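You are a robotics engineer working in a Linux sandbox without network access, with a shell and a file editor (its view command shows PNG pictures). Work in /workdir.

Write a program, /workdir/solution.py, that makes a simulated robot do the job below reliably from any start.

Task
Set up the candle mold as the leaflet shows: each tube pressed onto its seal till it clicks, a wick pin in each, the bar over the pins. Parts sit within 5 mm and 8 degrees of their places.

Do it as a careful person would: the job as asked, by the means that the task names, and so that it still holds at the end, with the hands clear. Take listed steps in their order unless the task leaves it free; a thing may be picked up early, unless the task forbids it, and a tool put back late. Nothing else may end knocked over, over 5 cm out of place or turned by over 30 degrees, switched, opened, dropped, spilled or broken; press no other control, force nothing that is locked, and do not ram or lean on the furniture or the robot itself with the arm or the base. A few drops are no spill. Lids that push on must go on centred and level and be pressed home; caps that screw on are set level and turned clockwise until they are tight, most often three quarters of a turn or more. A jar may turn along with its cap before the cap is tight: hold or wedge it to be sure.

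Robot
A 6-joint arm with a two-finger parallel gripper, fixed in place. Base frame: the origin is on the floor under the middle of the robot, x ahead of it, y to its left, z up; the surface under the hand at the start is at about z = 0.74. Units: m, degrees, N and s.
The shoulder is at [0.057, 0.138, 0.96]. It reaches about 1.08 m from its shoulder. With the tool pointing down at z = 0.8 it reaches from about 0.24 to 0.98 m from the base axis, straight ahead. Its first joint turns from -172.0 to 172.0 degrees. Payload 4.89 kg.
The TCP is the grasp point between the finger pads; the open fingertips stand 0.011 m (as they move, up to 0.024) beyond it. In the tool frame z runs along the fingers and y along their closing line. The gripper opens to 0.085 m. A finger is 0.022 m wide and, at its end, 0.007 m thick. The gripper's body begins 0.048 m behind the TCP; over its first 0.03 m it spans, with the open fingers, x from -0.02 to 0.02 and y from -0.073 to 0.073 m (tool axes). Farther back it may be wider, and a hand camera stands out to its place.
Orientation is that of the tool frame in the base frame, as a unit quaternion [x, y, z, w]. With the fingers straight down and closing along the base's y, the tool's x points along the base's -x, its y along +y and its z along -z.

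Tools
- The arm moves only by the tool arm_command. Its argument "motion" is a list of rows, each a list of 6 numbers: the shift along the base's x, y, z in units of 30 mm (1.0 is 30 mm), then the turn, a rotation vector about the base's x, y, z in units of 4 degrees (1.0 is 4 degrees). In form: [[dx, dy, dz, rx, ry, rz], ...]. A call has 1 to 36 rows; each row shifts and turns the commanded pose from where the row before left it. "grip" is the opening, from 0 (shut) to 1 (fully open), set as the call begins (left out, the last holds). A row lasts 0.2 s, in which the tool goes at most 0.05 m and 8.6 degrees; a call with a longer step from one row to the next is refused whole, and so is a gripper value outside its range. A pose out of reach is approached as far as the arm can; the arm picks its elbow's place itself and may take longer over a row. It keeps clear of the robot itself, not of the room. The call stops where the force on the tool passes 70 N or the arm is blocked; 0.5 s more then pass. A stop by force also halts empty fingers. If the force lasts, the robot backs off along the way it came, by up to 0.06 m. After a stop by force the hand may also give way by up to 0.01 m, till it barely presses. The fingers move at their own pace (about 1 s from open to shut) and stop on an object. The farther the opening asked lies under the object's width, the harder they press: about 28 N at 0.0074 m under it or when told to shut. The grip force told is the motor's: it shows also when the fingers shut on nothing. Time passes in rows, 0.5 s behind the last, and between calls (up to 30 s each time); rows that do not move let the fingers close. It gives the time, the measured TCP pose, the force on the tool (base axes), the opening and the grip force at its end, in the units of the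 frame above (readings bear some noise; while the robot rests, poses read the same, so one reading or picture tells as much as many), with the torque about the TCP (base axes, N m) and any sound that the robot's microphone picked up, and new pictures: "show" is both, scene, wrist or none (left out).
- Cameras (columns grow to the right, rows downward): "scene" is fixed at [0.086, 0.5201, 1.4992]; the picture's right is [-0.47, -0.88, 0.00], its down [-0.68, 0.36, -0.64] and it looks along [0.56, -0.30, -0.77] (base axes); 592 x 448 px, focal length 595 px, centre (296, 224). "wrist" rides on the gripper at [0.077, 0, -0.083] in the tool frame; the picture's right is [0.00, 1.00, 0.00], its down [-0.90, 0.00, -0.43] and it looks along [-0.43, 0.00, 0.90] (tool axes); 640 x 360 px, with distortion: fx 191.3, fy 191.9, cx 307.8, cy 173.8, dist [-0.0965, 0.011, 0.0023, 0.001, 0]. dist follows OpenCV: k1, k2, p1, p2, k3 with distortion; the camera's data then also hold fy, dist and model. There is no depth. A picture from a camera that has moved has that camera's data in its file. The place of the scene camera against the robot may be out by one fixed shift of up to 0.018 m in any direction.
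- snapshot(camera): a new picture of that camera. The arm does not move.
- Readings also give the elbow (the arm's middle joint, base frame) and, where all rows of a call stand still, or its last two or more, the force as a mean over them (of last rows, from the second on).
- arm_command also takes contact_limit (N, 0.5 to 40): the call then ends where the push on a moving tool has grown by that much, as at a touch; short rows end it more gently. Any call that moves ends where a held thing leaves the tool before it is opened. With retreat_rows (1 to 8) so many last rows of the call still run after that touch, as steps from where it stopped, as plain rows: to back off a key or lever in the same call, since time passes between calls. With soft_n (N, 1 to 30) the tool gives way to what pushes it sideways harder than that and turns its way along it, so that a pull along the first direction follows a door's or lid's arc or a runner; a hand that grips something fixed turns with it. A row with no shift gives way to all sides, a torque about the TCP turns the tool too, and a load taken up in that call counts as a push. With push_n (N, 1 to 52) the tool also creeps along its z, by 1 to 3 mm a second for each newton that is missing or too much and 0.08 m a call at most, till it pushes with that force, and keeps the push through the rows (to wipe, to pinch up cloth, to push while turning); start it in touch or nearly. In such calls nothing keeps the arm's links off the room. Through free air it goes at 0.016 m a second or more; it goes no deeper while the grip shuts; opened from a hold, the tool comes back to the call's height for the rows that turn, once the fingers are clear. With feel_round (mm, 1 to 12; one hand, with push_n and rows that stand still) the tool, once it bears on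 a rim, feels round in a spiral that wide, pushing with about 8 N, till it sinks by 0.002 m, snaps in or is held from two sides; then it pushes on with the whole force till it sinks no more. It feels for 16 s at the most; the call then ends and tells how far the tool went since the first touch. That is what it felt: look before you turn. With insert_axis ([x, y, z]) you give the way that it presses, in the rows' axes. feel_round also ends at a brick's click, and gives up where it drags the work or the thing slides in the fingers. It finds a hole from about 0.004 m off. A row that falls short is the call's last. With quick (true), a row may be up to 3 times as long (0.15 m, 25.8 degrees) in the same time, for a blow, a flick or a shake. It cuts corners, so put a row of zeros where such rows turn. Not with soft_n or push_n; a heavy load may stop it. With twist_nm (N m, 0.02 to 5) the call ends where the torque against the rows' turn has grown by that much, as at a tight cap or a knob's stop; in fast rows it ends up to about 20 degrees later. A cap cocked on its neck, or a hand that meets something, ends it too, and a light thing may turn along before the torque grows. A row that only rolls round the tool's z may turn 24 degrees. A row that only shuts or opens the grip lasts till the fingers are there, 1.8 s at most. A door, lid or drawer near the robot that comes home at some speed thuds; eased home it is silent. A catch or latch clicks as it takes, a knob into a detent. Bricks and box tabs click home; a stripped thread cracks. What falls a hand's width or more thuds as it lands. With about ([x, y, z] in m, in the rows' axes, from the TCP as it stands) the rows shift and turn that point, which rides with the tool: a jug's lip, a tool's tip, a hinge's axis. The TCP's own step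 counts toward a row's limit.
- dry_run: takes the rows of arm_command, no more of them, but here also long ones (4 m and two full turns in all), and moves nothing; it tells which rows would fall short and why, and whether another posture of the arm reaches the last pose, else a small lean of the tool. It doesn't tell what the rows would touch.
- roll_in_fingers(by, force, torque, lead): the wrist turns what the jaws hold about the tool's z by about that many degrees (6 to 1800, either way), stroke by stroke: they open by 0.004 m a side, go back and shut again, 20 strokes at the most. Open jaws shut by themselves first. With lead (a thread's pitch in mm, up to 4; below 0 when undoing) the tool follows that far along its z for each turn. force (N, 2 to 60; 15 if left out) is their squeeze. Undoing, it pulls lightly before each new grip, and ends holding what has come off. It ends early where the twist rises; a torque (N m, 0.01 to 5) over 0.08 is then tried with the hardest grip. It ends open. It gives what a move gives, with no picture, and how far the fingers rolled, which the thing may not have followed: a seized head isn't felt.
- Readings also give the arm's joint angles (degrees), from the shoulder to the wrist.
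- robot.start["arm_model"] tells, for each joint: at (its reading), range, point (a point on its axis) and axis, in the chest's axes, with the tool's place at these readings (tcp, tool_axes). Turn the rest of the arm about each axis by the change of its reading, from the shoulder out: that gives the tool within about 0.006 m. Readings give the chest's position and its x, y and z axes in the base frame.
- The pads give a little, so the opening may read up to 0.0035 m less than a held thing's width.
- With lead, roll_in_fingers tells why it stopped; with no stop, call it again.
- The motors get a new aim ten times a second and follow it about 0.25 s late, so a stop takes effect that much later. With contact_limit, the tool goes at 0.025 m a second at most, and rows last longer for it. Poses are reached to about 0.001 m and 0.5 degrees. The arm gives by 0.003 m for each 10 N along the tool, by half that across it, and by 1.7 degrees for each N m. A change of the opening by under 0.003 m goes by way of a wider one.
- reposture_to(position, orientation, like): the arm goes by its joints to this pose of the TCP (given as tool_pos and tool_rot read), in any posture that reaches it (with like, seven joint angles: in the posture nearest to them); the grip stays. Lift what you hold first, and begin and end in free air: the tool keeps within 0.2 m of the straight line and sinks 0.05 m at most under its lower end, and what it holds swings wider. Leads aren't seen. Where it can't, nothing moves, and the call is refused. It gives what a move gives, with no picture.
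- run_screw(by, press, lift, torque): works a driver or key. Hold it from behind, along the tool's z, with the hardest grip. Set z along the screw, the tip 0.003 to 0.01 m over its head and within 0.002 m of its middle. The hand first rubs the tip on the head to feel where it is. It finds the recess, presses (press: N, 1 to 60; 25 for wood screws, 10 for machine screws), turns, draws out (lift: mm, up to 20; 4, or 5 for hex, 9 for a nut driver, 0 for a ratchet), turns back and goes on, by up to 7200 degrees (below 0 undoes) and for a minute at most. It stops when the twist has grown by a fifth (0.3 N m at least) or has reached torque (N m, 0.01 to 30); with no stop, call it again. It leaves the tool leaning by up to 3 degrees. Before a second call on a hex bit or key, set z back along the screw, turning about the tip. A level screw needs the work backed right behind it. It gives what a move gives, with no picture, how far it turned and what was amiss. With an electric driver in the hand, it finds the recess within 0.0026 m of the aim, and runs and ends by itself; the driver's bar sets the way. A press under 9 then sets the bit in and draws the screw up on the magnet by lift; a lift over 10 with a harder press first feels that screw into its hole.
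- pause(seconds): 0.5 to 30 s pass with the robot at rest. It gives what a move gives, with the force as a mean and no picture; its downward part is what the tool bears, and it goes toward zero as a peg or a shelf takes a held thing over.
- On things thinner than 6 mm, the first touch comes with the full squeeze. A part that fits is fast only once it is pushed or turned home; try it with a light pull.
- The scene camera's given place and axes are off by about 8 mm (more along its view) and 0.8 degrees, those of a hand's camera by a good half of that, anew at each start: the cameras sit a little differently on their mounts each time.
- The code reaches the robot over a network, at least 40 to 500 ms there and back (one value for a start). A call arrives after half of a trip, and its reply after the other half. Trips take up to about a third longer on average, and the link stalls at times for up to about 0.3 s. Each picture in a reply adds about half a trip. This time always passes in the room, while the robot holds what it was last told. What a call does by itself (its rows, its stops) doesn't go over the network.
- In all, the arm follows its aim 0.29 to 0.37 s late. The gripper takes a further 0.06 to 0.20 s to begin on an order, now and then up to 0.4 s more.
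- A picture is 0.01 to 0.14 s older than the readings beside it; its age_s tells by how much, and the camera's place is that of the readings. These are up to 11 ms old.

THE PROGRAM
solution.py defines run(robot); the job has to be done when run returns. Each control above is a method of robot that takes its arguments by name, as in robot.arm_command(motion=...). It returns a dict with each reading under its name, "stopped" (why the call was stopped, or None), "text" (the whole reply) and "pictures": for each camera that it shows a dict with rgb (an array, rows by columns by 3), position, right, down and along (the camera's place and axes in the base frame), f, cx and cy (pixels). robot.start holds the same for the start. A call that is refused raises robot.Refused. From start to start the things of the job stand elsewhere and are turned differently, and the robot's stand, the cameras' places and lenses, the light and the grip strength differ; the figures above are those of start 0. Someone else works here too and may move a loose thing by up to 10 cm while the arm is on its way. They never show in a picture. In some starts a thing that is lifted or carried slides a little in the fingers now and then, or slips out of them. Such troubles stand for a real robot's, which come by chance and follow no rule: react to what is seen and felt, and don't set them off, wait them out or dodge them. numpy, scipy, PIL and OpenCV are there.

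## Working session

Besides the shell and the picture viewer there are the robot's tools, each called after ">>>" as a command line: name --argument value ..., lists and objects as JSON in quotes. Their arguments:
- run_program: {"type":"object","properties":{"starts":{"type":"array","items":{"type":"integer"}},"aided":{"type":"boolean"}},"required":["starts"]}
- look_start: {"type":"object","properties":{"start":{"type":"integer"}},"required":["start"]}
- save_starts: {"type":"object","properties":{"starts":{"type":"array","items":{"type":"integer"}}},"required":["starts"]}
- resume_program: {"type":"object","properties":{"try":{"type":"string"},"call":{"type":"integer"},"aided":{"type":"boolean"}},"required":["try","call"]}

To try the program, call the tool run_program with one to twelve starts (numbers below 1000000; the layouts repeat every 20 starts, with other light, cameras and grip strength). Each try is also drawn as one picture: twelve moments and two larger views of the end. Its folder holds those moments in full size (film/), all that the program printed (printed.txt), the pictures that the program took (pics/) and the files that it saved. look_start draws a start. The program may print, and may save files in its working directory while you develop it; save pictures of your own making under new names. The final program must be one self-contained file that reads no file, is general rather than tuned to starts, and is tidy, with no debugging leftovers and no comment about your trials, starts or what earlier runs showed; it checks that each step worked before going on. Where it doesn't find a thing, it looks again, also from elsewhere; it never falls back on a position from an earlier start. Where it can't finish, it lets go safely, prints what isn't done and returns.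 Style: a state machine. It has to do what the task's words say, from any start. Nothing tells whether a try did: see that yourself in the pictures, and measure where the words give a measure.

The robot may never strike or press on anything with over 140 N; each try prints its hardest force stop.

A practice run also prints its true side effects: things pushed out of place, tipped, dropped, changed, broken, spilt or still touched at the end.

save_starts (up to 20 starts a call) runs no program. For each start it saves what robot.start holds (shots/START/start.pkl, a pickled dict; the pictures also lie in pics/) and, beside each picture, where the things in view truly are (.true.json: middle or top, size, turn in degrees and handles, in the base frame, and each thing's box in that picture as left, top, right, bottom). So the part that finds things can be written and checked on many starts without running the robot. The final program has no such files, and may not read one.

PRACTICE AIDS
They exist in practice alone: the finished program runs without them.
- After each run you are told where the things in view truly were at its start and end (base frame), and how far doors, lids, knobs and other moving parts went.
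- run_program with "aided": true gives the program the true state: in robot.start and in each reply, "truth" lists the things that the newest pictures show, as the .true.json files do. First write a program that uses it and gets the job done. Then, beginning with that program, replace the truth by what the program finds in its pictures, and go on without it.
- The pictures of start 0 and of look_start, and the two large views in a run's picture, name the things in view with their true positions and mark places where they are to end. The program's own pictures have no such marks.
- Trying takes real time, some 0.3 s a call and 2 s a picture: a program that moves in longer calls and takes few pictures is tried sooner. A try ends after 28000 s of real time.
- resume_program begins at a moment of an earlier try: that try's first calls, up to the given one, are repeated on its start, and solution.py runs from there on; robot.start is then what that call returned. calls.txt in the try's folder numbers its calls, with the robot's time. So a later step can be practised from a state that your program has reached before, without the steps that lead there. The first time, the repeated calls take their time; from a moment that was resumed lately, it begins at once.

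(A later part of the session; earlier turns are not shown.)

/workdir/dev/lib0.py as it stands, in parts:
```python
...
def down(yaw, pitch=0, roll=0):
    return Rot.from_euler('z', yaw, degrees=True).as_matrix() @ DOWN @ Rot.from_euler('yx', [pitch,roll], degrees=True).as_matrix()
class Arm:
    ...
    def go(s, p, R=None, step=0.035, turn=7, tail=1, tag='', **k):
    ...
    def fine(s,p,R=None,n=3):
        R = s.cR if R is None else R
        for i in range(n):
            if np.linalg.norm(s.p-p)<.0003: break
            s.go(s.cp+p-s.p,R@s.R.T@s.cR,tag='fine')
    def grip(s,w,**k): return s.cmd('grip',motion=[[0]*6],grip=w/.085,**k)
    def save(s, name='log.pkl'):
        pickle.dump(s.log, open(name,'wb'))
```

```bash
cd /workdir; cat $(ls -d runs/* | tail -1)/printed.txt
```

```text
1 base {'show': 'wrist'} 9 | t 2.6 [0.6254, 0.3382, 0.8992] err [ 0.4  1.8 -0.8] [-0.2  0.1 -0.1] F [-0.2, 0.4, 0.1] [-0.05, 0.03, 0.0] g 0.0852 0.0 {}
2 base {'show': 'wrist'} 8 | t 5.1 [0.6244, 0.3371, 0.879] err [-0.6  0.7 -1. ] [-0.3 -0.2 -0. ] F [1.0, 0.5, -0.4] [0.0, -0.02, -0.02] g 0.0852 0.1 {}
3 base {'show': 'wrist'} 15 | t 9.1 [0.624, 0.3368, 0.8999] err [-1.   0.4 -0.1] [-0.2 -0.1 -0. ] F [0.5, 0.0, 0.3] [-0.01, -0.03, 0.0] g 0.0852 0.1 {}
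4 base {'show': 'wrist'} 6 | t 11.2 [0.6241, 0.3362, 0.9004] err [-0.9 -0.2  0.4] [-0.  -0.2 -0.1] F [-0.4, -0.5, 0.1] [0.0, 0.0, -0.04] g 0.0852 0.0 {}
5 base {'show': 'wrist'} 9 | t 13.9 [0.6258, 0.3365, 0.9] err [0.8 0.1 0. ] [-0.   0.2  0.1] F [0.6, 0.2, -0.6] [0.01, -0.02, -0.01] g 0.0852 0.0 {}
6  {} 8 | t 16.5 [0.6016, 0.112, 0.8991] err [ 0.6 -2.  -0.9] [-0.1  0.2 -0.2] F [-0.2, -0.1, 0.0] [-0.02, -0.02, 0.01] g 0.0852 0.1 {}
7  {'grip': 0.7} 3 | t 17.9 [0.6014, 0.1135, 0.8405] err [ 0.4 -0.5  0.5] [-0.3  0.2 -0.2] F [0.2, 0.4, 0.4] [0.02, 0.0, -0.01] g 0.0594 0.0 {}
8  {} 1 | t 19.0 [0.6014, 0.1135, 0.8407] err [ 0.4 -0.5  0.7] [-0.3  0.2 -0.2] F [-1.0, 0.9, 0.3] [0.04, -0.01, 0.0] g 0.0594 0.1 {'mean force': [0.12, -0.45, 0.39]}
9  {} 1 | t 20.1 [0.6014, 0.1135, 0.8407] err [ 0.4 -0.5  0.7] [-0.3  0.2 -0.2] F [0.2, -1.1, -0.2] [0.01, 0.02, -0.02] g 0.0594 0.1 {'mean force': [0.01, 0.12, 0.18]}
10  {} 2 | t 21.3 [0.6014, 0.1135, 0.8407] err [-0.1 -0.5  0.7] [-0.3  0.2 -0.2] F [0.1, 0.5, 1.0] [0.04, -0.02, -0.02] g 0.0594 0.0 {}
11  {} 2 | t 22.7 [0.6026, 0.1137, 0.8402] err [ 0.6 -0.3  0.2] [-0.3  0.2 -0.2] F [0.5, -0.1, 0.0] [-0.03, -0.02, 0.02] g 0.0594 0.1 {}
12  {} 2 | t 23.9 [0.6025, 0.1136, 0.8402] err [ 0.  -0.4  0.2] [-0.3  0.2 -0.2] F [0.1, -0.9, 0.2] [-0.02, 0.0, 0.02] g 0.0594 0.1 {}
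13  {} 2 | t 25.2 [0.6036, 0.1139, 0.8402] err [ 0.6 -0.1  0.2] [-0.3  0.2 -0.2] F [0.0, -0.4, 1.4] [0.01, 0.04, 0.02] g 0.0594 0.1 {}
14  {} 2 | t 26.4 [0.6025, 0.1142, 0.8404] err [0.  0.2 0.4] [-0.3  0.2 -0.2] F [-0.4, 0.1, 0.4] [-0.02, -0.03, 0.0] g 0.0594 0.1 {}
15  {} 2 | t 27.7 [0.6016, 0.1147, 0.8412] err [-0.4  0.7  1.2] [-0.3  0.2 -0.2] F [-0.1, 0.1, -0.5] [-0.01, 0.01, 0.01] g 0.0594 0.1 {}
16  {} 2 | t 28.9 [0.6012, 0.1141, 0.8406] err [-0.3  0.1  0.6] [-0.3  0.2 -0.2] F [0.0, 0.7, -0.6] [-0.01, -0.01, -0.02] g 0.0594 0.0 {}
17  {} 2 | t 30.2 [0.6012, 0.1141, 0.8406] err [0.2 0.1 0.6] [-0.3  0.2 -0.2] F [0.1, -1.2, 0.1] [0.02, 0.05, 0.0] g 0.0594 0.0 {}
18 fine {} 2 | t 31.4 [0.6005, 0.1145, 0.8397] err [-0.3  0.6  0.3] [-0.1  0.2  0.1] F [0.1, 0.1, -0.6] [-0.01, 0.02, 0.02] g 0.0594 0.1 {}
19 fine {} 2 | t 32.7 [0.6011, 0.114, 0.8395] err [-0.2  0.6 -0.2] [ 0.1  0.1 -0.1] F [0.7, 0.0, -0.1] [0.0, 0.01, 0.03] g 0.0594 0.1 {}
20 fine {} 2 | t 33.9 [0.6008, 0.1132, 0.8398] err [-0.4 -0.2 -0.4] [0.  0.2 0.1] F [0.1, -0.7, -0.1] [-0.02, -0.02, -0.03] g 0.0594 0.2 {}
21 pre {'show': 'wrist'} 3 | t 35.4 [0.6022, 0.1137, 0.8003] err [ 1.2 -0.3  0.3] [0.  0.2 0.1] F [-0.2, 0.8, 0.0] [0.01, 0.01, 0.0] g 0.0594 0.0 {}
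22 grip {'grip': 0.0, 'show': 'wrist'} 1 | t 36.9 [0.6021, 0.1137, 0.8004] err [ 1.1 -0.3  0.4] [0.  0.2 0.1] F [1.1, -0.1, 1.2] [-0.02, 0.04, 0.04] g 0.0401 27.8 {'mean force': [-0.01, -0.11, 0.28]}
23 held {'show': 'wrist'} 4 | t 38.6 [0.6026, 0.1166, 0.8983] err [ 1.6  2.6 -1.7] [0.  0.2 0.1] F [-0.5, 0.4, 0.1] [0.0, 0.01, 0.04] g 0.0401 27.6 {}
24  {} 11 | t 41.8 [0.6252, 0.337, 0.8998] err [ 0.2  0.6 -0.2] [-0.  -0.4  0.1] F [-1.7, -0.1, -1.6] [0.0, 0.03, 0.0] g 0.0401 28.2 {}
25 over {'show': 'both'} 3 | t 43.2 [0.625, 0.3339, 0.835] err [ 0.  -2.5  0. ] [-0.1 -0.1  0. ] F [0.5, -0.7, -0.7] [-0.01, -0.03, 0.0] g 0.0401 27.9 {}
26 fine {} 2 | t 44.6 [0.625, 0.3383, 0.8348] err [ 0.  -0.6 -0.2] [-0.3 -0.1  0.1] F [-0.3, 0.0, -0.1] [0.04, -0.02, 0.01] g 0.0401 28.0 {}
27 fine {} 2 | t 45.9 [0.6247, 0.3374, 0.8345] err [-0.3  0.4 -0.7] [-0.4 -0.2  0.1] F [-0.5, -0.1, -0.2] [-0.01, -0.02, 0.01] g 0.0401 27.4 {}
28 fine {} 2 | t 47.1 [0.6256, 0.3367, 0.8355] err [ 0.3  0.7 -0.2] [ 0.1 -0.   0.1] F [0.6, -0.1, 0.2] [0.01, -0.02, -0.01] g 0.0401 27.9 {}
29 down {} 3 | t 48.6 [0.6251, 0.3364, 0.8334] err [-0.2  0.4 -0.3] [ 0.1 -0.2  0.1] F [-0.8, -0.2, -1.4] [-0.01, -0.03, 0.04] g 0.0401 27.6 {'mean force': [-0.11, -0.05, -0.89]}
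30 down {} 3 | t 50.1 [0.625, 0.3363, 0.8313] err [-0.3  0.3 -0.4] [ 0.1 -0.2  0.1] F [0.2, -0.8, -0.9] [-0.02, 0.01, 0.03] g 0.0401 27.7 {'mean force': [0.07, 0.14, -0.54]}
31 down {} 3 | t 51.5 [0.6244, 0.3363, 0.8294] err [-0.9  0.3 -0.3] [ 0.1 -0.   0.1] F [-0.3, -0.1, -0.3] [0.03, 0.02, -0.03] g 0.0401 28.4 {'mean force': [-0.31, -0.31, -0.68]}
32 down {} 3 | t 53.0 [0.6243, 0.3356, 0.8271] err [-1.  -0.4 -0.6] [ 0.1 -0.2  0.1] F [0.6, 0.1, -0.6] [-0.03, 0.03, 0.01] g 0.0401 27.4 {'mean force': [0.17, 0.04, -0.81]}
33 down {} 3 | t 54.4 [0.6251, 0.3359, 0.825] err [-0.2 -0.1 -0.7] [ 0.1 -0.2  0.1] F [0.8, 0.7, -0.4] [-0.02, 0.02, 0.0] g 0.0401 27.8 {'mean force': [0.16, 0.08, -0.58]}
34 down {} 3 | t 55.9 [0.6249, 0.3356, 0.8228] err [-0.4 -0.4 -0.9] [ 0.1 -0.   0.1] F [0.5, -0.4, -1.3] [0.01, -0.03, 0.0] g 0.0401 28.3 {'mean force': [-0.22, -0.2, -0.67]}
35 down {} 3 | t 57.3 [0.6248, 0.3358, 0.8205] err [-0.5 -0.2 -1.2] [ 0.1 -0.2  0.1] F [0.4, 0.3, -1.1] [0.03, -0.04, 0.01] g 0.0401 27.7 {'mean force': [-0.04, -0.21, -0.77]}
36 down {} 3 | t 58.8 [0.6255, 0.3343, 0.8193] err [ 0.2 -1.7 -0.4] [ 0.1 -0.2  0.1] F [-0.5, 0.5, -0.4] [0.02, -0.02, -0.02] g 0.0401 27.8 {'mean force': [-0.02, 0.11, -0.98]}
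37 down {} 3 | t 60.2 [0.6258, 0.3347, 0.8174] err [ 0.5 -1.3 -0.3] [ 0.1 -0.2  0.1] F [-0.7, -0.4, -0.6] [0.03, -0.01, 0.0] g 0.0401 27.5 {'mean force': [0.09, -0.22, -0.98]}
38 down {} 3 | t 61.7 [0.6259, 0.3357, 0.8154] err [ 0.6 -0.3 -0.3] [ 0.1 -0.2  0.1] F [-0.4, -1.1, 0.3] [-0.03, 0.01, 0.03] g 0.0401 27.2 {'mean force': [-0.04, 0.06, -0.43]}
39 down {} 3 | t 63.1 [0.626, 0.3355, 0.8137] err [ 0.7 -0.5  0. ] [ 0.1 -0.2  0.1] F [0.8, -0.2, 0.4] [-0.01, 0.04, -0.01] g 0.0401 27.6 {'mean force': [-0.25, 0.21, 0.27]}
40 down {} 3 | t 64.8 [0.6256, 0.3358, 0.8128] err [ 0.3 -0.2  1.1] [-0.1 -0.1  0.1] F [-2.1, 0.9, 4.1] [-0.14, 0.06, 0.01] g 0.0401 27.7 {'mean force': [-1.79, 0.53, 4.21], 'heard': 'snap'}
41 down {} 3 | t 66.2 [0.6256, 0.3358, 0.8128] err [ 0.3 -0.2  3.1] [-0.1 -0.1  0.1] F [-4.7, 0.9, 7.3] [-0.16, 0.05, 0.01] g 0.0401 27.6 {'mean force': [-3.99, 0.99, 7.46]}
42 down {} 3 | t 67.7 [0.6256, 0.3358, 0.8128] err [ 0.3 -0.2  5.1] [-0.1 -0.1  0.1] F [-2.0, 2.3, 10.1] [-0.18, 0.12, 0.0] g 0.0401 28.2 {'mean force': [-1.16, 1.94, 10.93]}
43 pressed {'show': 'both'} 1 | t 68.7 [0.6256, 0.3358, 0.8128] err [ 0.3 -0.2  5.1] [-0.  -0.1  0.1] F [-0.9, 2.0, 11.0] [-0.17, 0.15, 0.01] g 0.0401 27.8 {'mean force': [-0.55, 1.88, 11.01]}
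44  {} 2 | t 70.2 [0.6256, 0.3357, 0.8128] err [ 0.  -0.1 -0.5] [ 0.  -0.   0.1] F [2.0, 2.7, -0.2] [-0.13, 0.03, -0.01] g 0.0401 27.8 {}
45 grip {'grip': 0.7058823529411764} 1 | t 71.6 [0.6252, 0.3348, 0.8126] err [-0.4 -1.  -0.7] [ 0.  -0.   0.1] F [-0.7, 0.0, 0.2] [-0.08, -0.01, -0.01] g 0.0603 0.0 {'mean force': [0.73, 0.55, -0.06]}
46 after {'show': 'both'} 4 | t 73.3 [0.6231, 0.3344, 0.8996] err [-1.9 -2.  -0.4] [ 0.  -0.   0.1] F [-0.3, 0.1, -0.1] [0.0, -0.01, 0.03] g 0.0603 0.1 {}
```

```bash
cd /workdir; cat > dev/sheet.py <<'EOF'
import pickle,cv2,numpy as np,sys
L=pickle.load(open(sys.argv[1],'rb'))
ims=[]
for t,l in L:
    for c,p in l['pictures'].items():
        im=p['rgb'][:,:,::-1].copy()
        if c=='scene': im=cv2.resize(im[60:393],(640,360))
        cv2.putText(im,t,(5,20),0,.7,(0,0,255),2); ims.append(im)
a=int(sys.argv[2]) if len(sys.argv)>2 else 0
ims=ims[a:a+12]
while len(ims)%3: ims.append(ims[0]*0)
cv2.imwrite('v/a.png',np.vstack([np.hstack(ims[k:k+3]) for k in range(0,len(ims),3)]))
EOF
python3 dev/sheet.py runs/003_start0/log.pkl 2
cat dev/lib0.py > solution.py; cat >> solution.py <<'EOF'
def run(robot):
    a = Arm(robot)
    B = np.array([0.625,0.3364,0]); by=-44.8
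    T=np.array([0.802,0.098,0])
    a.go(T+Z*0.9,down(90),grip=0.35)
    a.go(T+Z*0.87); a.fine(T+Z*0.87)
    a.go(T+Z*0.836,step=.01,show='wrist',tag='pre')
    a.grip(0,show='wrist')
    a.go(T+Z*0.95,show='wrist',tag='held')
    a.go(B+Z*0.95,down(by+180))
    a.go(B+Z*0.93,show='both',tag='over')
    a.fine(B+Z*0.93)
    a.go(B+Z*0.90,contact_limit=3,tag='down',show='wrist')
    a.go(B+Z*0.845,contact_limit=3,tag='down',show='wrist')
    a.grip(0.02)
    a.go(B+Z*0.9,show='both',tag='after')
    a.go(B+Z*0.9+[-.03,.03,0],show='wrist',tag='after')
    T=np.array([0.559,0.265,0]); d=np.array([np.cos(np.radians(-44)),np.sin(np.radians(-44)),0])
    a.go(T+Z*0.9,down(136),grip=0.5)
    a.go(T+Z*0.80,show='both',tag='bar')
    a.fine(T+Z*0.80)
    a.go(T+Z*0.74,contact_limit=3,show='both',tag='bar')
    a.go(a.p+Z*.004)
    a.grip(0,show='wrist')
    a.go(T+Z*0.9,show='both',tag='held')
    a.go(B+Z*0.9,down(by+180),show='both',tag='over')
    a.go(B+Z*0.885); a.fine(B+Z*0.885)
    a.go(B+Z*0.865,contact_limit=3,show='both',tag='down')
    a.go(B+Z*0.83,contact_limit=3,show='both',tag='down')
    a.grip(0.04)
    a.go(B+Z*0.92,show='both',tag='after')
    a.save()
EOF
```

```text
(no output)
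```

View /workdir/v/a.png

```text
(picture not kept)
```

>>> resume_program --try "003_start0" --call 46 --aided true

```text
start 0: the program ran to its end; ended at 133 s after 36 calls; force stops 0; side effects: none; picture: runs/004_start0/film.png
truly, at the start (base frame, m): wick pin middle [0.684, 0.401, 0.792], turned -78.0 degrees; wick pin middle [0.802, 0.098, 0.792], turned 58.0 degrees; wick pin middle [0.641, 0.45, 0.792], turned -137.0 degrees; wick bar middle [0.559, 0.265, 0.747], turned -44.0 degrees; round mold tube middle [0.45, 0.465, 0.777], turned -126.0 degrees; square mold tube middle [0.601, 0.114, 0.777], turned 68.0 degrees; six-sided mold tube middle [0.412, 0.346, 0.777], turned -121.0 degrees
truly, at the end (base frame, m): wick pin middle [0.684, 0.401, 0.792], turned -78.0 degrees; wick pin middle [0.626, 0.338, 0.812], turned 109.0 degrees; wick pin middle [0.641, 0.45, 0.792], turned -137.0 degrees; wick bar middle [0.627, 0.336, 0.834], turned -45.0 degrees; round mold tube middle [0.45, 0.465, 0.777], turned -126.0 degrees; square mold tube middle [0.626, 0.336, 0.79], turned 135.0 degrees; six-sided mold tube middle [0.412, 0.346, 0.777], turned -121.0 degrees; candle mold leaflet middle [0.747, 0.543, 0.873], turned -44.0 degrees
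an force': [-0.23, -0.05, 0.1]}
27 held {'show': 'both'} 5 | t 119.1 [0.5579, 0.2664, 0.9002] err [-1.1  1.4  0.2] [0. 0. 0.] F [0.4, -1.0, -1.5] [0.0, 0.03, 0.02] g 0.0241 27.4 {}
28 over {'show': 'both'} 4 | t 120.9 [0.6244, 0.3392, 0.9001] err [-0.6  2.8  0.1] [ 0.3 -0.2  0. ] F [0.3, -0.7, -0.4] [-0.01, 0.02, 0.01] g 0.0241 28.2 {}
29  {} 2 | t 122.3 [0.6249, 0.3375, 0.8862] err [-0.1  1.1  1.2] [ 0.3 -0.2  0. ] F [-0.1, 1.0, -0.8] [-0.05, -0.01, 0.02] g 0.0241 27.6 {}
30 fine {} 2 | t 123.6 [0.6258, 0.336, 0.885] err [0.7 0.7 1.2] [ 0.1 -0.1  0.1] F [0.1, 0.7, -1.5] [0.0, 0.0, 0.02] g 0.0241 28.0 {}
31 fine {} 2 | t 124.9 [0.6243, 0.3368, 0.8855] err [0.  1.1 1.7] [-0.1 -0.1  0.1] F [0.1, -0.1, -1.6] [-0.02, 0.03, 0.03] g 0.0241 27.6 {}
32 fine {} 2 | t 126.1 [0.6253, 0.3361, 0.8847] err [0.3 0.8 1.4] [ 0.1 -0.3 -0.4] F [-0.5, -0.1, 0.6] [0.02, 0.02, 0.02] g 0.0241 27.3 {}
33 down {'contact_limit': 3, 'show': 'both'} 2 | t 127.9 [0.625, 0.336, 0.866] err [ 0.  -0.4  1. ] [ 0.1 -0.3 -0.4] F [-0.8, 0.7, -0.8] [0.0, -0.02, 0.02] g 0.0241 27.7 {}
34 down {'contact_limit': 3, 'show': 'both'} 3 | t 129.8 [0.6271, 0.3353, 0.8526] err [ 2.1 -1.1 22.6] [ 0.1 -0.3 -0.4] F [0.7, -0.9, 0.5] [-0.02, -0.01, 0.0] g 0.0241 27.6 {'stopped': "stopped in row 2: the force on the tool changed by as much as was asked; the commanded pose now lies on the row's line, as far along as the tool got", 'stopped in row 2': "the force on the tool changed by as much as was asked; the commanded pose now lies on the row's line, as far along as the tool got"}
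   TEXT clock: 129.8; tool_pos: [0.6271, 0.3353, 0.8526]; tool_rot: [0.923, -0.385, 0.001, -0.003]; ft_force: [0.7, -0.9, 0.5]; torque: [-0.02, -0.01, 0.0]; grip_width: 0.0241; finger_force: 27.6; joint angles: [18.8, 31.8, 0.0, 93.6, 125.6, 89.9, -115.9]; elbow: [0.2706, 0.0815, 1.3206]; joints allow a turn about the tool's z of: [290.0, -60.0]; chest position: [-0.0001, -0.0, 0.9601]; chest axes: [[1.0, 0.0, 0.0], [0.0, 1.0, 0.0], [0.0, 0.0, 1.0]]; stopped in row 2: the force on the tool changed by as much as was asked; the commanded pose now lies on the row's line, as far along as the tool got
35 grip {'grip': 0.47058823529411764} 1 | t 131.4 [0.6271, 0.3353, 0.8526] err [0. 0. 0.] [0. 0. 0.] F [-0.3, -0.4, 0.0] [-0.03, 0.03, 0.01] g 0.0405 0.2 {'mean force': [0.15, 0.04, -0.1]}
36 after {'show': 'both'} 3 | t 132.9 [0.6258, 0.3372, 0.9198] err [ 0.8  0.8 -0.2] [0. 0. 0.] F [-0.5, -0.2, -0.9] [-0.01, 0.03, 0.01] g 0.0405 0.0 {}
```

```bash
cd /workdir; cat $(ls -d runs/* | tail -1)/printed.txt | cut -c1-420
```

```text
1  {'grip': 0.35} 10 | t 75.5 [0.8008, 0.0972, 0.8989] err [-1.2 -0.8 -1.1] [0.2 0.2 0.2] F [0.5, -0.4, 0.1] [-0.02, -0.02, -0.02] g 0.0295 0.1 {}
2  {} 2 | t 76.7 [0.8018, 0.0978, 0.8683] err [-0.2 -0.2 -1.7] [0.2 0.1 0.3] F [0.9, -1.0, -0.5] [0.0, 0.03, -0.02] g 0.0295 0.1 {}
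3 fine {} 2 | t 78.0 [0.8034, 0.0982, 0.8705] err [ 1.2 -0.  -1.2] [0.5 0.2 0.2] F [-0.5, -0.1, -0.2] [0.04, -0.01, 0.01] g 0.0295 0.1 {}
4 fine {} 2 | t 79.2 [0.8018, 0.099, 0.8697] err [ 1.   1.  -1.5] [-0.  0. -0.] F [-0.4, -0.5, 0.1] [0.0, 0.0, -0.04] g 0.0295 0.0 {}
5 fine {} 2 | t 80.5 [0.8021, 0.0976, 0.8707] err [ 1.1  0.6 -0.8] [0.2 0.1 0.3] F [-0.2, 0.7, 0.8] [0.02, 0.0, 0.04] g 0.0295 0.1 {}
6 pre {'show': 'wrist'} 5 | t 82.3 [0.803, 0.0982, 0.8355] err [ 1.   0.2 -0.5] [0.2 0.1 0.3] F [0.5, 0.0, -0.2] [-0.02, -0.02, -0.01] g 0.0295 0.0 {}
7 grip {'grip': 0.0, 'show': 'wrist'} 1 | t 84.1 [0.803, 0.0982, 0.8354] err [ 1.   0.2 -0.6] [0.2 0.1 0.3] F [-0.1, 0.0, -0.5] [-0.02, -0.02, -0.02] g 0.0042 24.6 {'mean force': [-0.04, 0.09, -0.23]}
8 held {'show': 'wrist'} 5 | t 86.0 [0.8049, 0.1027, 0.9482] err [ 2.9  4.7 -1.8] [0.2 0.1 0.3] F [-0.3, 0.6, -0.5] [-0.01, -0.01, 0.01] g 0.0042 23.5 {}
9  {} 10 | t 88.9 [0.6271, 0.3366, 0.9473] err [ 2.1  0.2 -2.7] [0.2 0.4 0. ] F [0.3, 0.6, -0.7] [-0.01, 0.0, 0.02] g 0.0042 24.7 {}
10 over {'show': 'both'} 2 | t 90.2 [0.6254, 0.3372, 0.928] err [ 0.4  0.8 -2. ] [-0.2  0.2  0. ] F [0.0, -0.7, -0.8] [0.02, 0.02, 0.01] g 0.0042 24.4 {}
11 fine {} 2 | t 91.6 [0.6249, 0.336, 0.9303] err [ 0.3  0.4 -1.7] [0.1 0.1 0.1] F [1.0, 0.4, 0.5] [0.0, 0.02, 0.05] g 0.0042 23.9 {}
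12 fine {} 2 | t 92.8 [0.6253, 0.3372, 0.9301] err [ 0.6  1.2 -1.6] [-0.   0.3  0.1] F [0.3, -0.6, -0.5] [-0.01, 0.0, -0.02] g 0.0042 24.0 {}
13 fine {} 2 | t 94.1 [0.6249, 0.3361, 0.9299] err [ 0.5  0.9 -1.7] [-0.2  0.4  0.1] F [-0.7, 0.0, 0.1] [-0.04, 0.0, -0.01] g 0.0042 24.1 {}
14 down {'contact_limit': 3, 'show': 'wrist'} 2 | t 96.4 [0.6266, 0.3381, 0.8999] err [ 1.6  1.7 -0.1] [0.1 0.3 0.1] F [-0.2, 0.2, -0.3] [-0.11, 0.08, -0.01] g 0.0042 23.9 {}
15 down {'contact_limit': 3, 'show': 'wrist'} 3 | t 99.4 [0.6244, 0.339, 0.8554] err [-0.6  2.6 10.4] [ 0.3  0.  -0. ] F [-0.5, -0.9, 0.4] [-0.05, -0.02, -0.01] g 0.004 24.2 {'stopped': "stopped in row 2: the force on the tool changed by as much as was asked; the commanded pose now lies on the row's line, as far along as the tool got", 'stopped in row 2': "the force on the tool changed by as much as was asked; the co
   TEXT clock: 99.4; tool_pos: [0.6244, 0.339, 0.8554]; tool_rot: [0.924, -0.382, 0.001, -0.003]; ft_force: [-0.5, -0.9, 0.4]; torque: [-0.05, -0.02, -0.01]; grip_width: 0.004; finger_force: 24.2; joint angles: [19.2, 31.6, 0.0, 93.5, 125.3, 89.9, -115.9]; elbow: [0.2689, 0.0821, 1.3237]; joints allow a turn about the tool's z of: [290.0, -60.0]; chest position: [-0.0001, -0.0, 0.9601]; chest axes: [[1.0, 0.0, 0.0], 
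16 grip {'grip': 0.23529411764705882} 1 | t 100.8 [0.6242, 0.3392, 0.8554] err [-0.2  0.2  0. ] [-0.  -0.   0.1] F [1.5, 0.7, 0.4] [-0.02, -0.02, -0.03] g 0.0204 0.1 {'mean force': [0.15, -0.34, 0.02]}
17 after {'show': 'both'} 3 | t 102.2 [0.6247, 0.3344, 0.9002] err [-0.3 -2.   0.2] [-0.  -0.   0.1] F [0.8, 0.0, 0.2] [0.01, 0.0, 0.0] g 0.0204 0.1 {}
18 after {'show': 'wrist'} 3 | t 103.9 [0.5963, 0.3643, 0.899] err [ 1.3 -2.1 -1. ] [-0.1  0.   0.1] F [-0.5, 0.4, -0.2] [0.04, 0.04, -0.04] g 0.0204 0.0 {}
19  {'grip': 0.5} 5 | t 105.8 [0.5585, 0.2645, 0.8986] err [-0.5 -0.5 -1.4] [-0.  -0.1  0.1] F [-0.7, 0.9, -0.3] [-0.03, -0.04, -0.01] g 0.0426 0.0 {}
20 bar {'show': 'both'} 4 | t 107.4 [0.5598, 0.2653, 0.798] err [ 0.8  0.3 -2. ] [-0.1 -0.1  0.1] F [-0.1, -0.9, -0.1] [0.03, 0.0, 0.03] g 0.0426 0.0 {}
21 fine {} 2 | t 108.9 [0.5596, 0.2653, 0.8004] err [ 1.4  0.6 -1.6] [-0.3 -0.1  0.2] F [-0.7, -0.1, 0.1] [0.0, -0.03, -0.01] g 0.0426 0.1 {}
22 fine {} 2 | t 110.1 [0.5593, 0.2642, 0.8003] err [ 1.7 -0.2 -1.3] [-0.1  0.3  0.3] F [0.0, 0.6, 1.1] [-0.02, 0.01, 0.01] g 0.0426 0.1 {}
23 fine {} 2 | t 111.4 [0.5588, 0.2646, 0.7997] err [ 1.5 -0.6 -1.6] [-0.3  0.2  0.3] F [-0.4, 0.2, -0.6] [0.0, -0.02, 0.0] g 0.0426 0.0 {}
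24 bar {'contact_limit': 3, 'show': 'both'} 3 | t 114.1 [0.5589, 0.2648, 0.762] err [-0.1 -0.2 22. ] [-0.3  0.2  0.3] F [-0.5, 0.5, 1.3] [0.01, 0.04, 0.02] g 0.0426 0.1 {'stopped': "stopped in row 2: the force on the tool changed by as much as was asked; the commanded pose now lies on the row's line, as far along as the tool got", 'stopped in row 2': "the force on the tool changed by as much as was asked; the command
   TEXT clock: 114.1; tool_pos: [0.5589, 0.2648, 0.762]; tool_rot: [0.927, -0.374, 0.001, 0.001]; ft_force: [-0.5, 0.5, 1.3]; torque: [0.01, 0.04, 0.02]; grip_width: 0.0426; finger_force: 0.1; joint angles: [14.3, 31.3, 0.0, 113.1, 144.4, 90.1, -121.8]; elbow: [0.2715, 0.0615, 1.3212]; joints allow a turn about the tool's z of: [290.0, -50.0]; chest position: [-0.0001, -0.0, 0.9601]; chest axes: [[1.0, 0.0, 0.0], [0.
25  {} 2 | t 115.5 [0.5594, 0.2644, 0.7653] err [ 0.5 -0.4 -0.7] [0. 0. 0.] F [-0.1, -0.6, -0.2] [-0.03, 0.04, -0.01] g 0.0426 0.1 {}
26 grip {'grip': 0.0, 'show': 'wrist'} 1 | t 117.2 [0.5593, 0.2644, 0.7654] err [ 0.4 -0.4 -0.6] [0. 0. 0.] F [0.6, -0.6, 0.2] [0.02, 0.02, -0.02] g 0.0241 28.3 {'mean force': [-0.23, -0.05, 0.1]}
27 held {'show': 'both'} 5 | t 119.1 [0.5579, 0.2664, 0.9002] err [-1.1  1.4  0.2] [0. 0. 0.] F [0.4, -1.0, -1.5] [0.0, 0.03, 0.02] g 0.0241 27.4 {}
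28 over {'show': 'both'} 4 | t 120.9 [0.6244, 0.3392, 0.9001] err [-0.6  2.8  0.1] [ 0.3 -0.2  0. ] F [0.3, -0.7, -0.4] [-0.01, 0.02, 0.01] g 0.0241 28.2 {}
29  {} 2 | t 122.3 [0.6249, 0.3375, 0.8862] err [-0.1  1.1  1.2] [ 0.3 -0.2  0. ] F [-0.1, 1.0, -0.8] [-0.05, -0.01, 0.02] g 0.0241 27.6 {}
30 fine {} 2 | t 123.6 [0.6258, 0.336, 0.885] err [0.7 0.7 1.2] [ 0.1 -0.1  0.1] F [0.1, 0.7, -1.5] [0.0, 0.0, 0.02] g 0.0241 28.0 {}
31 fine {} 2 | t 124.9 [0.6243, 0.3368, 0.8855] err [0.  1.1 1.7] [-0.1 -0.1  0.1] F [0.1, -0.1, -1.6] [-0.02, 0.03, 0.03] g 0.0241 27.6 {}
32 fine {} 2 | t 126.1 [0.6253, 0.3361, 0.8847] err [0.3 0.8 1.4] [ 0.1 -0.3 -0.4] F [-0.5, -0.1, 0.6] [0.02, 0.02, 0.02] g 0.0241 27.3 {}
33 down {'contact_limit': 3, 'show': 'both'} 2 | t 127.9 [0.625, 0.336, 0.866] err [ 0.  -0.4  1. ] [ 0.1 -0.3 -0.4] F [-0.8, 0.7, -0.8] [0.0, -0.02, 0.02] g 0.0241 27.7 {}
34 down {'contact_limit': 3, 'show': 'both'} 3 | t 129.8 [0.6271, 0.3353, 0.8526] err [ 2.1 -1.1 22.6] [ 0.1 -0.3 -0.4] F [0.7, -0.9, 0.5] [-0.02, -0.01, 0.0] g 0.0241 27.6 {'stopped': "stopped in row 2: the force on the tool changed by as much as was asked; the commanded pose now lies on the row's line, as far along as the tool got", 'stopped in row 2': "the force on the tool changed by as much as was asked; the com
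   TEXT clock: 129.8; tool_pos: [0.6271, 0.3353, 0.8526]; tool_rot: [0.923, -0.385, 0.001, -0.003]; ft_force: [0.7, -0.9, 0.5]; torque: [-0.02, -0.01, 0.0]; grip_width: 0.0241; finger_force: 27.6; joint angles: [18.8, 31.8, 0.0, 93.6, 125.6, 89.9, -115.9]; elbow: [0.2706, 0.0815, 1.3206]; joints allow a turn about the tool's z of: [290.0, -60.0]; chest position: [-0.0001, -0.0, 0.9601]; chest axes: [[1.0, 0.0, 0.0], 
35 grip {'grip': 0.47058823529411764} 1 | t 131.4 [0.6271, 0.3353, 0.8526] err [0. 0. 0.] [0. 0. 0.] F [-0.3, -0.4, 0.0] [-0.03, 0.03, 0.01] g 0.0405 0.2 {'mean force': [0.15, 0.04, -0.1]}
36 after {'show': 'both'} 3 | t 132.9 [0.6258, 0.3372, 0.9198] err [ 0.8  0.8 -0.2] [0. 0. 0.] F [-0.5, -0.2, -0.9] [-0.01, 0.03, 0.01] g 0.0405 0.0 {}
```

```bash
cd /workdir; python3 dev/sheet.py runs/004_start0/log.pkl 0; cp v/a.png v/b.png;  python3 dev/sheet.py runs/004_start0/log.pkl 12
python3 - <<'EOF'
import pickle
L=pickle.load(open('runs/002_start0/log.pkl','rb'))+pickle.load(open('runs/003_start0/log.pkl','rb'))+pickle.load(open('runs/004_start0/log.pkl','rb'))
pickle.dump(L,open('dev/all0.pkl','wb'))
for i,(t,l) in enumerate(L): print(i,t,l['tool_pos'],end='; ')
EOF
cp v/a.png v/c.png; python3 dev/ba.py dev/all0.pkl
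```

```text
0 base [0.6116, 0.3372, 0.9488]; 1 base [0.6125, 0.334, 0.8798]; 2 base [0.6118, 0.3341, 0.8624]; 3 base [0.6125, 0.3335, 0.8798]; 4 base [0.6116, 0.3354, 0.8602]; 5 base [0.6137, 0.3344, 0.8005]; 6 round [0.4478, 0.4652, 0.8491]; 7 hex [0.4116, 0.3468, 0.8504]; 8 bar [0.5395, 0.2818, 0.7996]; 9 sq [0.5989, 0.1158, 0.8514]; 10 pin [0.8026, 0.0969, 0.8666]; 11 base [0.6254, 0.3382, 0.8992]; 12 base [0.6244, 0.3371, 0.879]; 13 base [0.624, 0.3368, 0.8999]; 14 base [0.6241, 0.3362, 0.9004]; 15 base [0.6258, 0.3365, 0.9]; 16 pre [0.6022, 0.1137, 0.8003]; 17 grip [0.6021, 0.1137, 0.8004]; 18 held [0.6026, 0.1166, 0.8983]; 19 over [0.625, 0.3339, 0.835]; 20 pressed [0.6256, 0.3358, 0.8128]; 21 after [0.6231, 0.3344, 0.8996]; 22 pre [0.803, 0.0982, 0.8355]; 23 grip [0.803, 0.0982, 0.8354]; 24 held [0.8049, 0.1027, 0.9482]; 25 over [0.6254, 0.3372, 0.928]; 26 down [0.6266, 0.3381, 0.8999]; 27 down [0.6244, 0.339, 0.8554]; 28 after [0.6247, 0.3344, 0.9002]; 29 after [0.5963, 0.3643, 0.899]; 30 bar [0.5598, 0.2653, 0.798]; 31 bar [0.5589, 0.2648, 0.762]; 32 grip [0.5593, 0.2644, 0.7654]; 33 held [0.5579, 0.2664, 0.9002]; 34 over [0.6244, 0.3392, 0.9001]; 35 down [0.625, 0.336, 0.866]; 36 down [0.6271, 0.3353, 0.8526]; 37 after [0.6258, 0.3372, 0.9198]; [ 0.63339189  0.32859546 -0.79182263  0.76        0.0745018   0.031
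  0.0025      0.003       0.          0.          0.          0.
  0.          0.        ]
12 [ 0.6254  0.3362 -0.7879  0.7572  0.075   0.032   0.002   0.003   0.0078 -0.0019  0.0069  0.0081  0.0099  0.0096] 2.7822461769480356
10 [ 0.6249  0.3363 -0.7863  0.7572  0.075   0.032   0.002   0.003   0.0087 -0.0028  0.0075  0.0057  0.0069  0.0077] 0.3770892788198908
8 [ 0.6249  0.3363 -0.7863  0.7572  0.075   0.032   0.002   0.003   0.0087 -0.0028  0.0075  0.0057  0.007   0.0077] 0.376464576941041
5 [ 0.6249  0.3363 -0.7863  0.7572  0.075   0.032   0.002   0.003   0.0087 -0.0028  0.0075  0.0057  0.007   0.0077] 0.37647196978029646
3 [ 0.6249  0.3364 -0.786   0.7583  0.0751  0.0319  0.0018  0.004   0.0085 -0.0031  0.0076  0.0039  0.0078  0.0076] 0.29548379525737295
2 [ 0.6249  0.3364 -0.7862  0.7577  0.0749  0.0331  0.0011  0.0035  0.0086 -0.0031  0.0078  0.0037  0.0075  0.0076] 0.22282558968785815
2 [ 0.6249  0.3364 -0.7863  0.7577  0.0748  0.0335  0.0009  0.0034  0.0085 -0.003   0.0079  0.0034  0.0076  0.0077] 0.20015997196149543
2 [ 0.6249  0.3364 -0.7863  0.7576  0.0748  0.0338  0.0007  0.0035  0.0083 -0.003   0.0078  0.003   0.0084  0.008 ] 0.19062945855544774
[0.25, 0.14, 0.18, 0.17, 0.1, 0.2, 0.28, 0.12, 0.17, 0.16, 0.11, 0.12, 0.2, 0.12, 0.1, 0.35, 0.13, 0.16, 0.13, 0.15, 0.2, 0.19, 0.11, 0.17, 0.19, 0.14, 0.15, 0.18, 0.14, 0.1, 0.18, 0.09, 0.14]
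```

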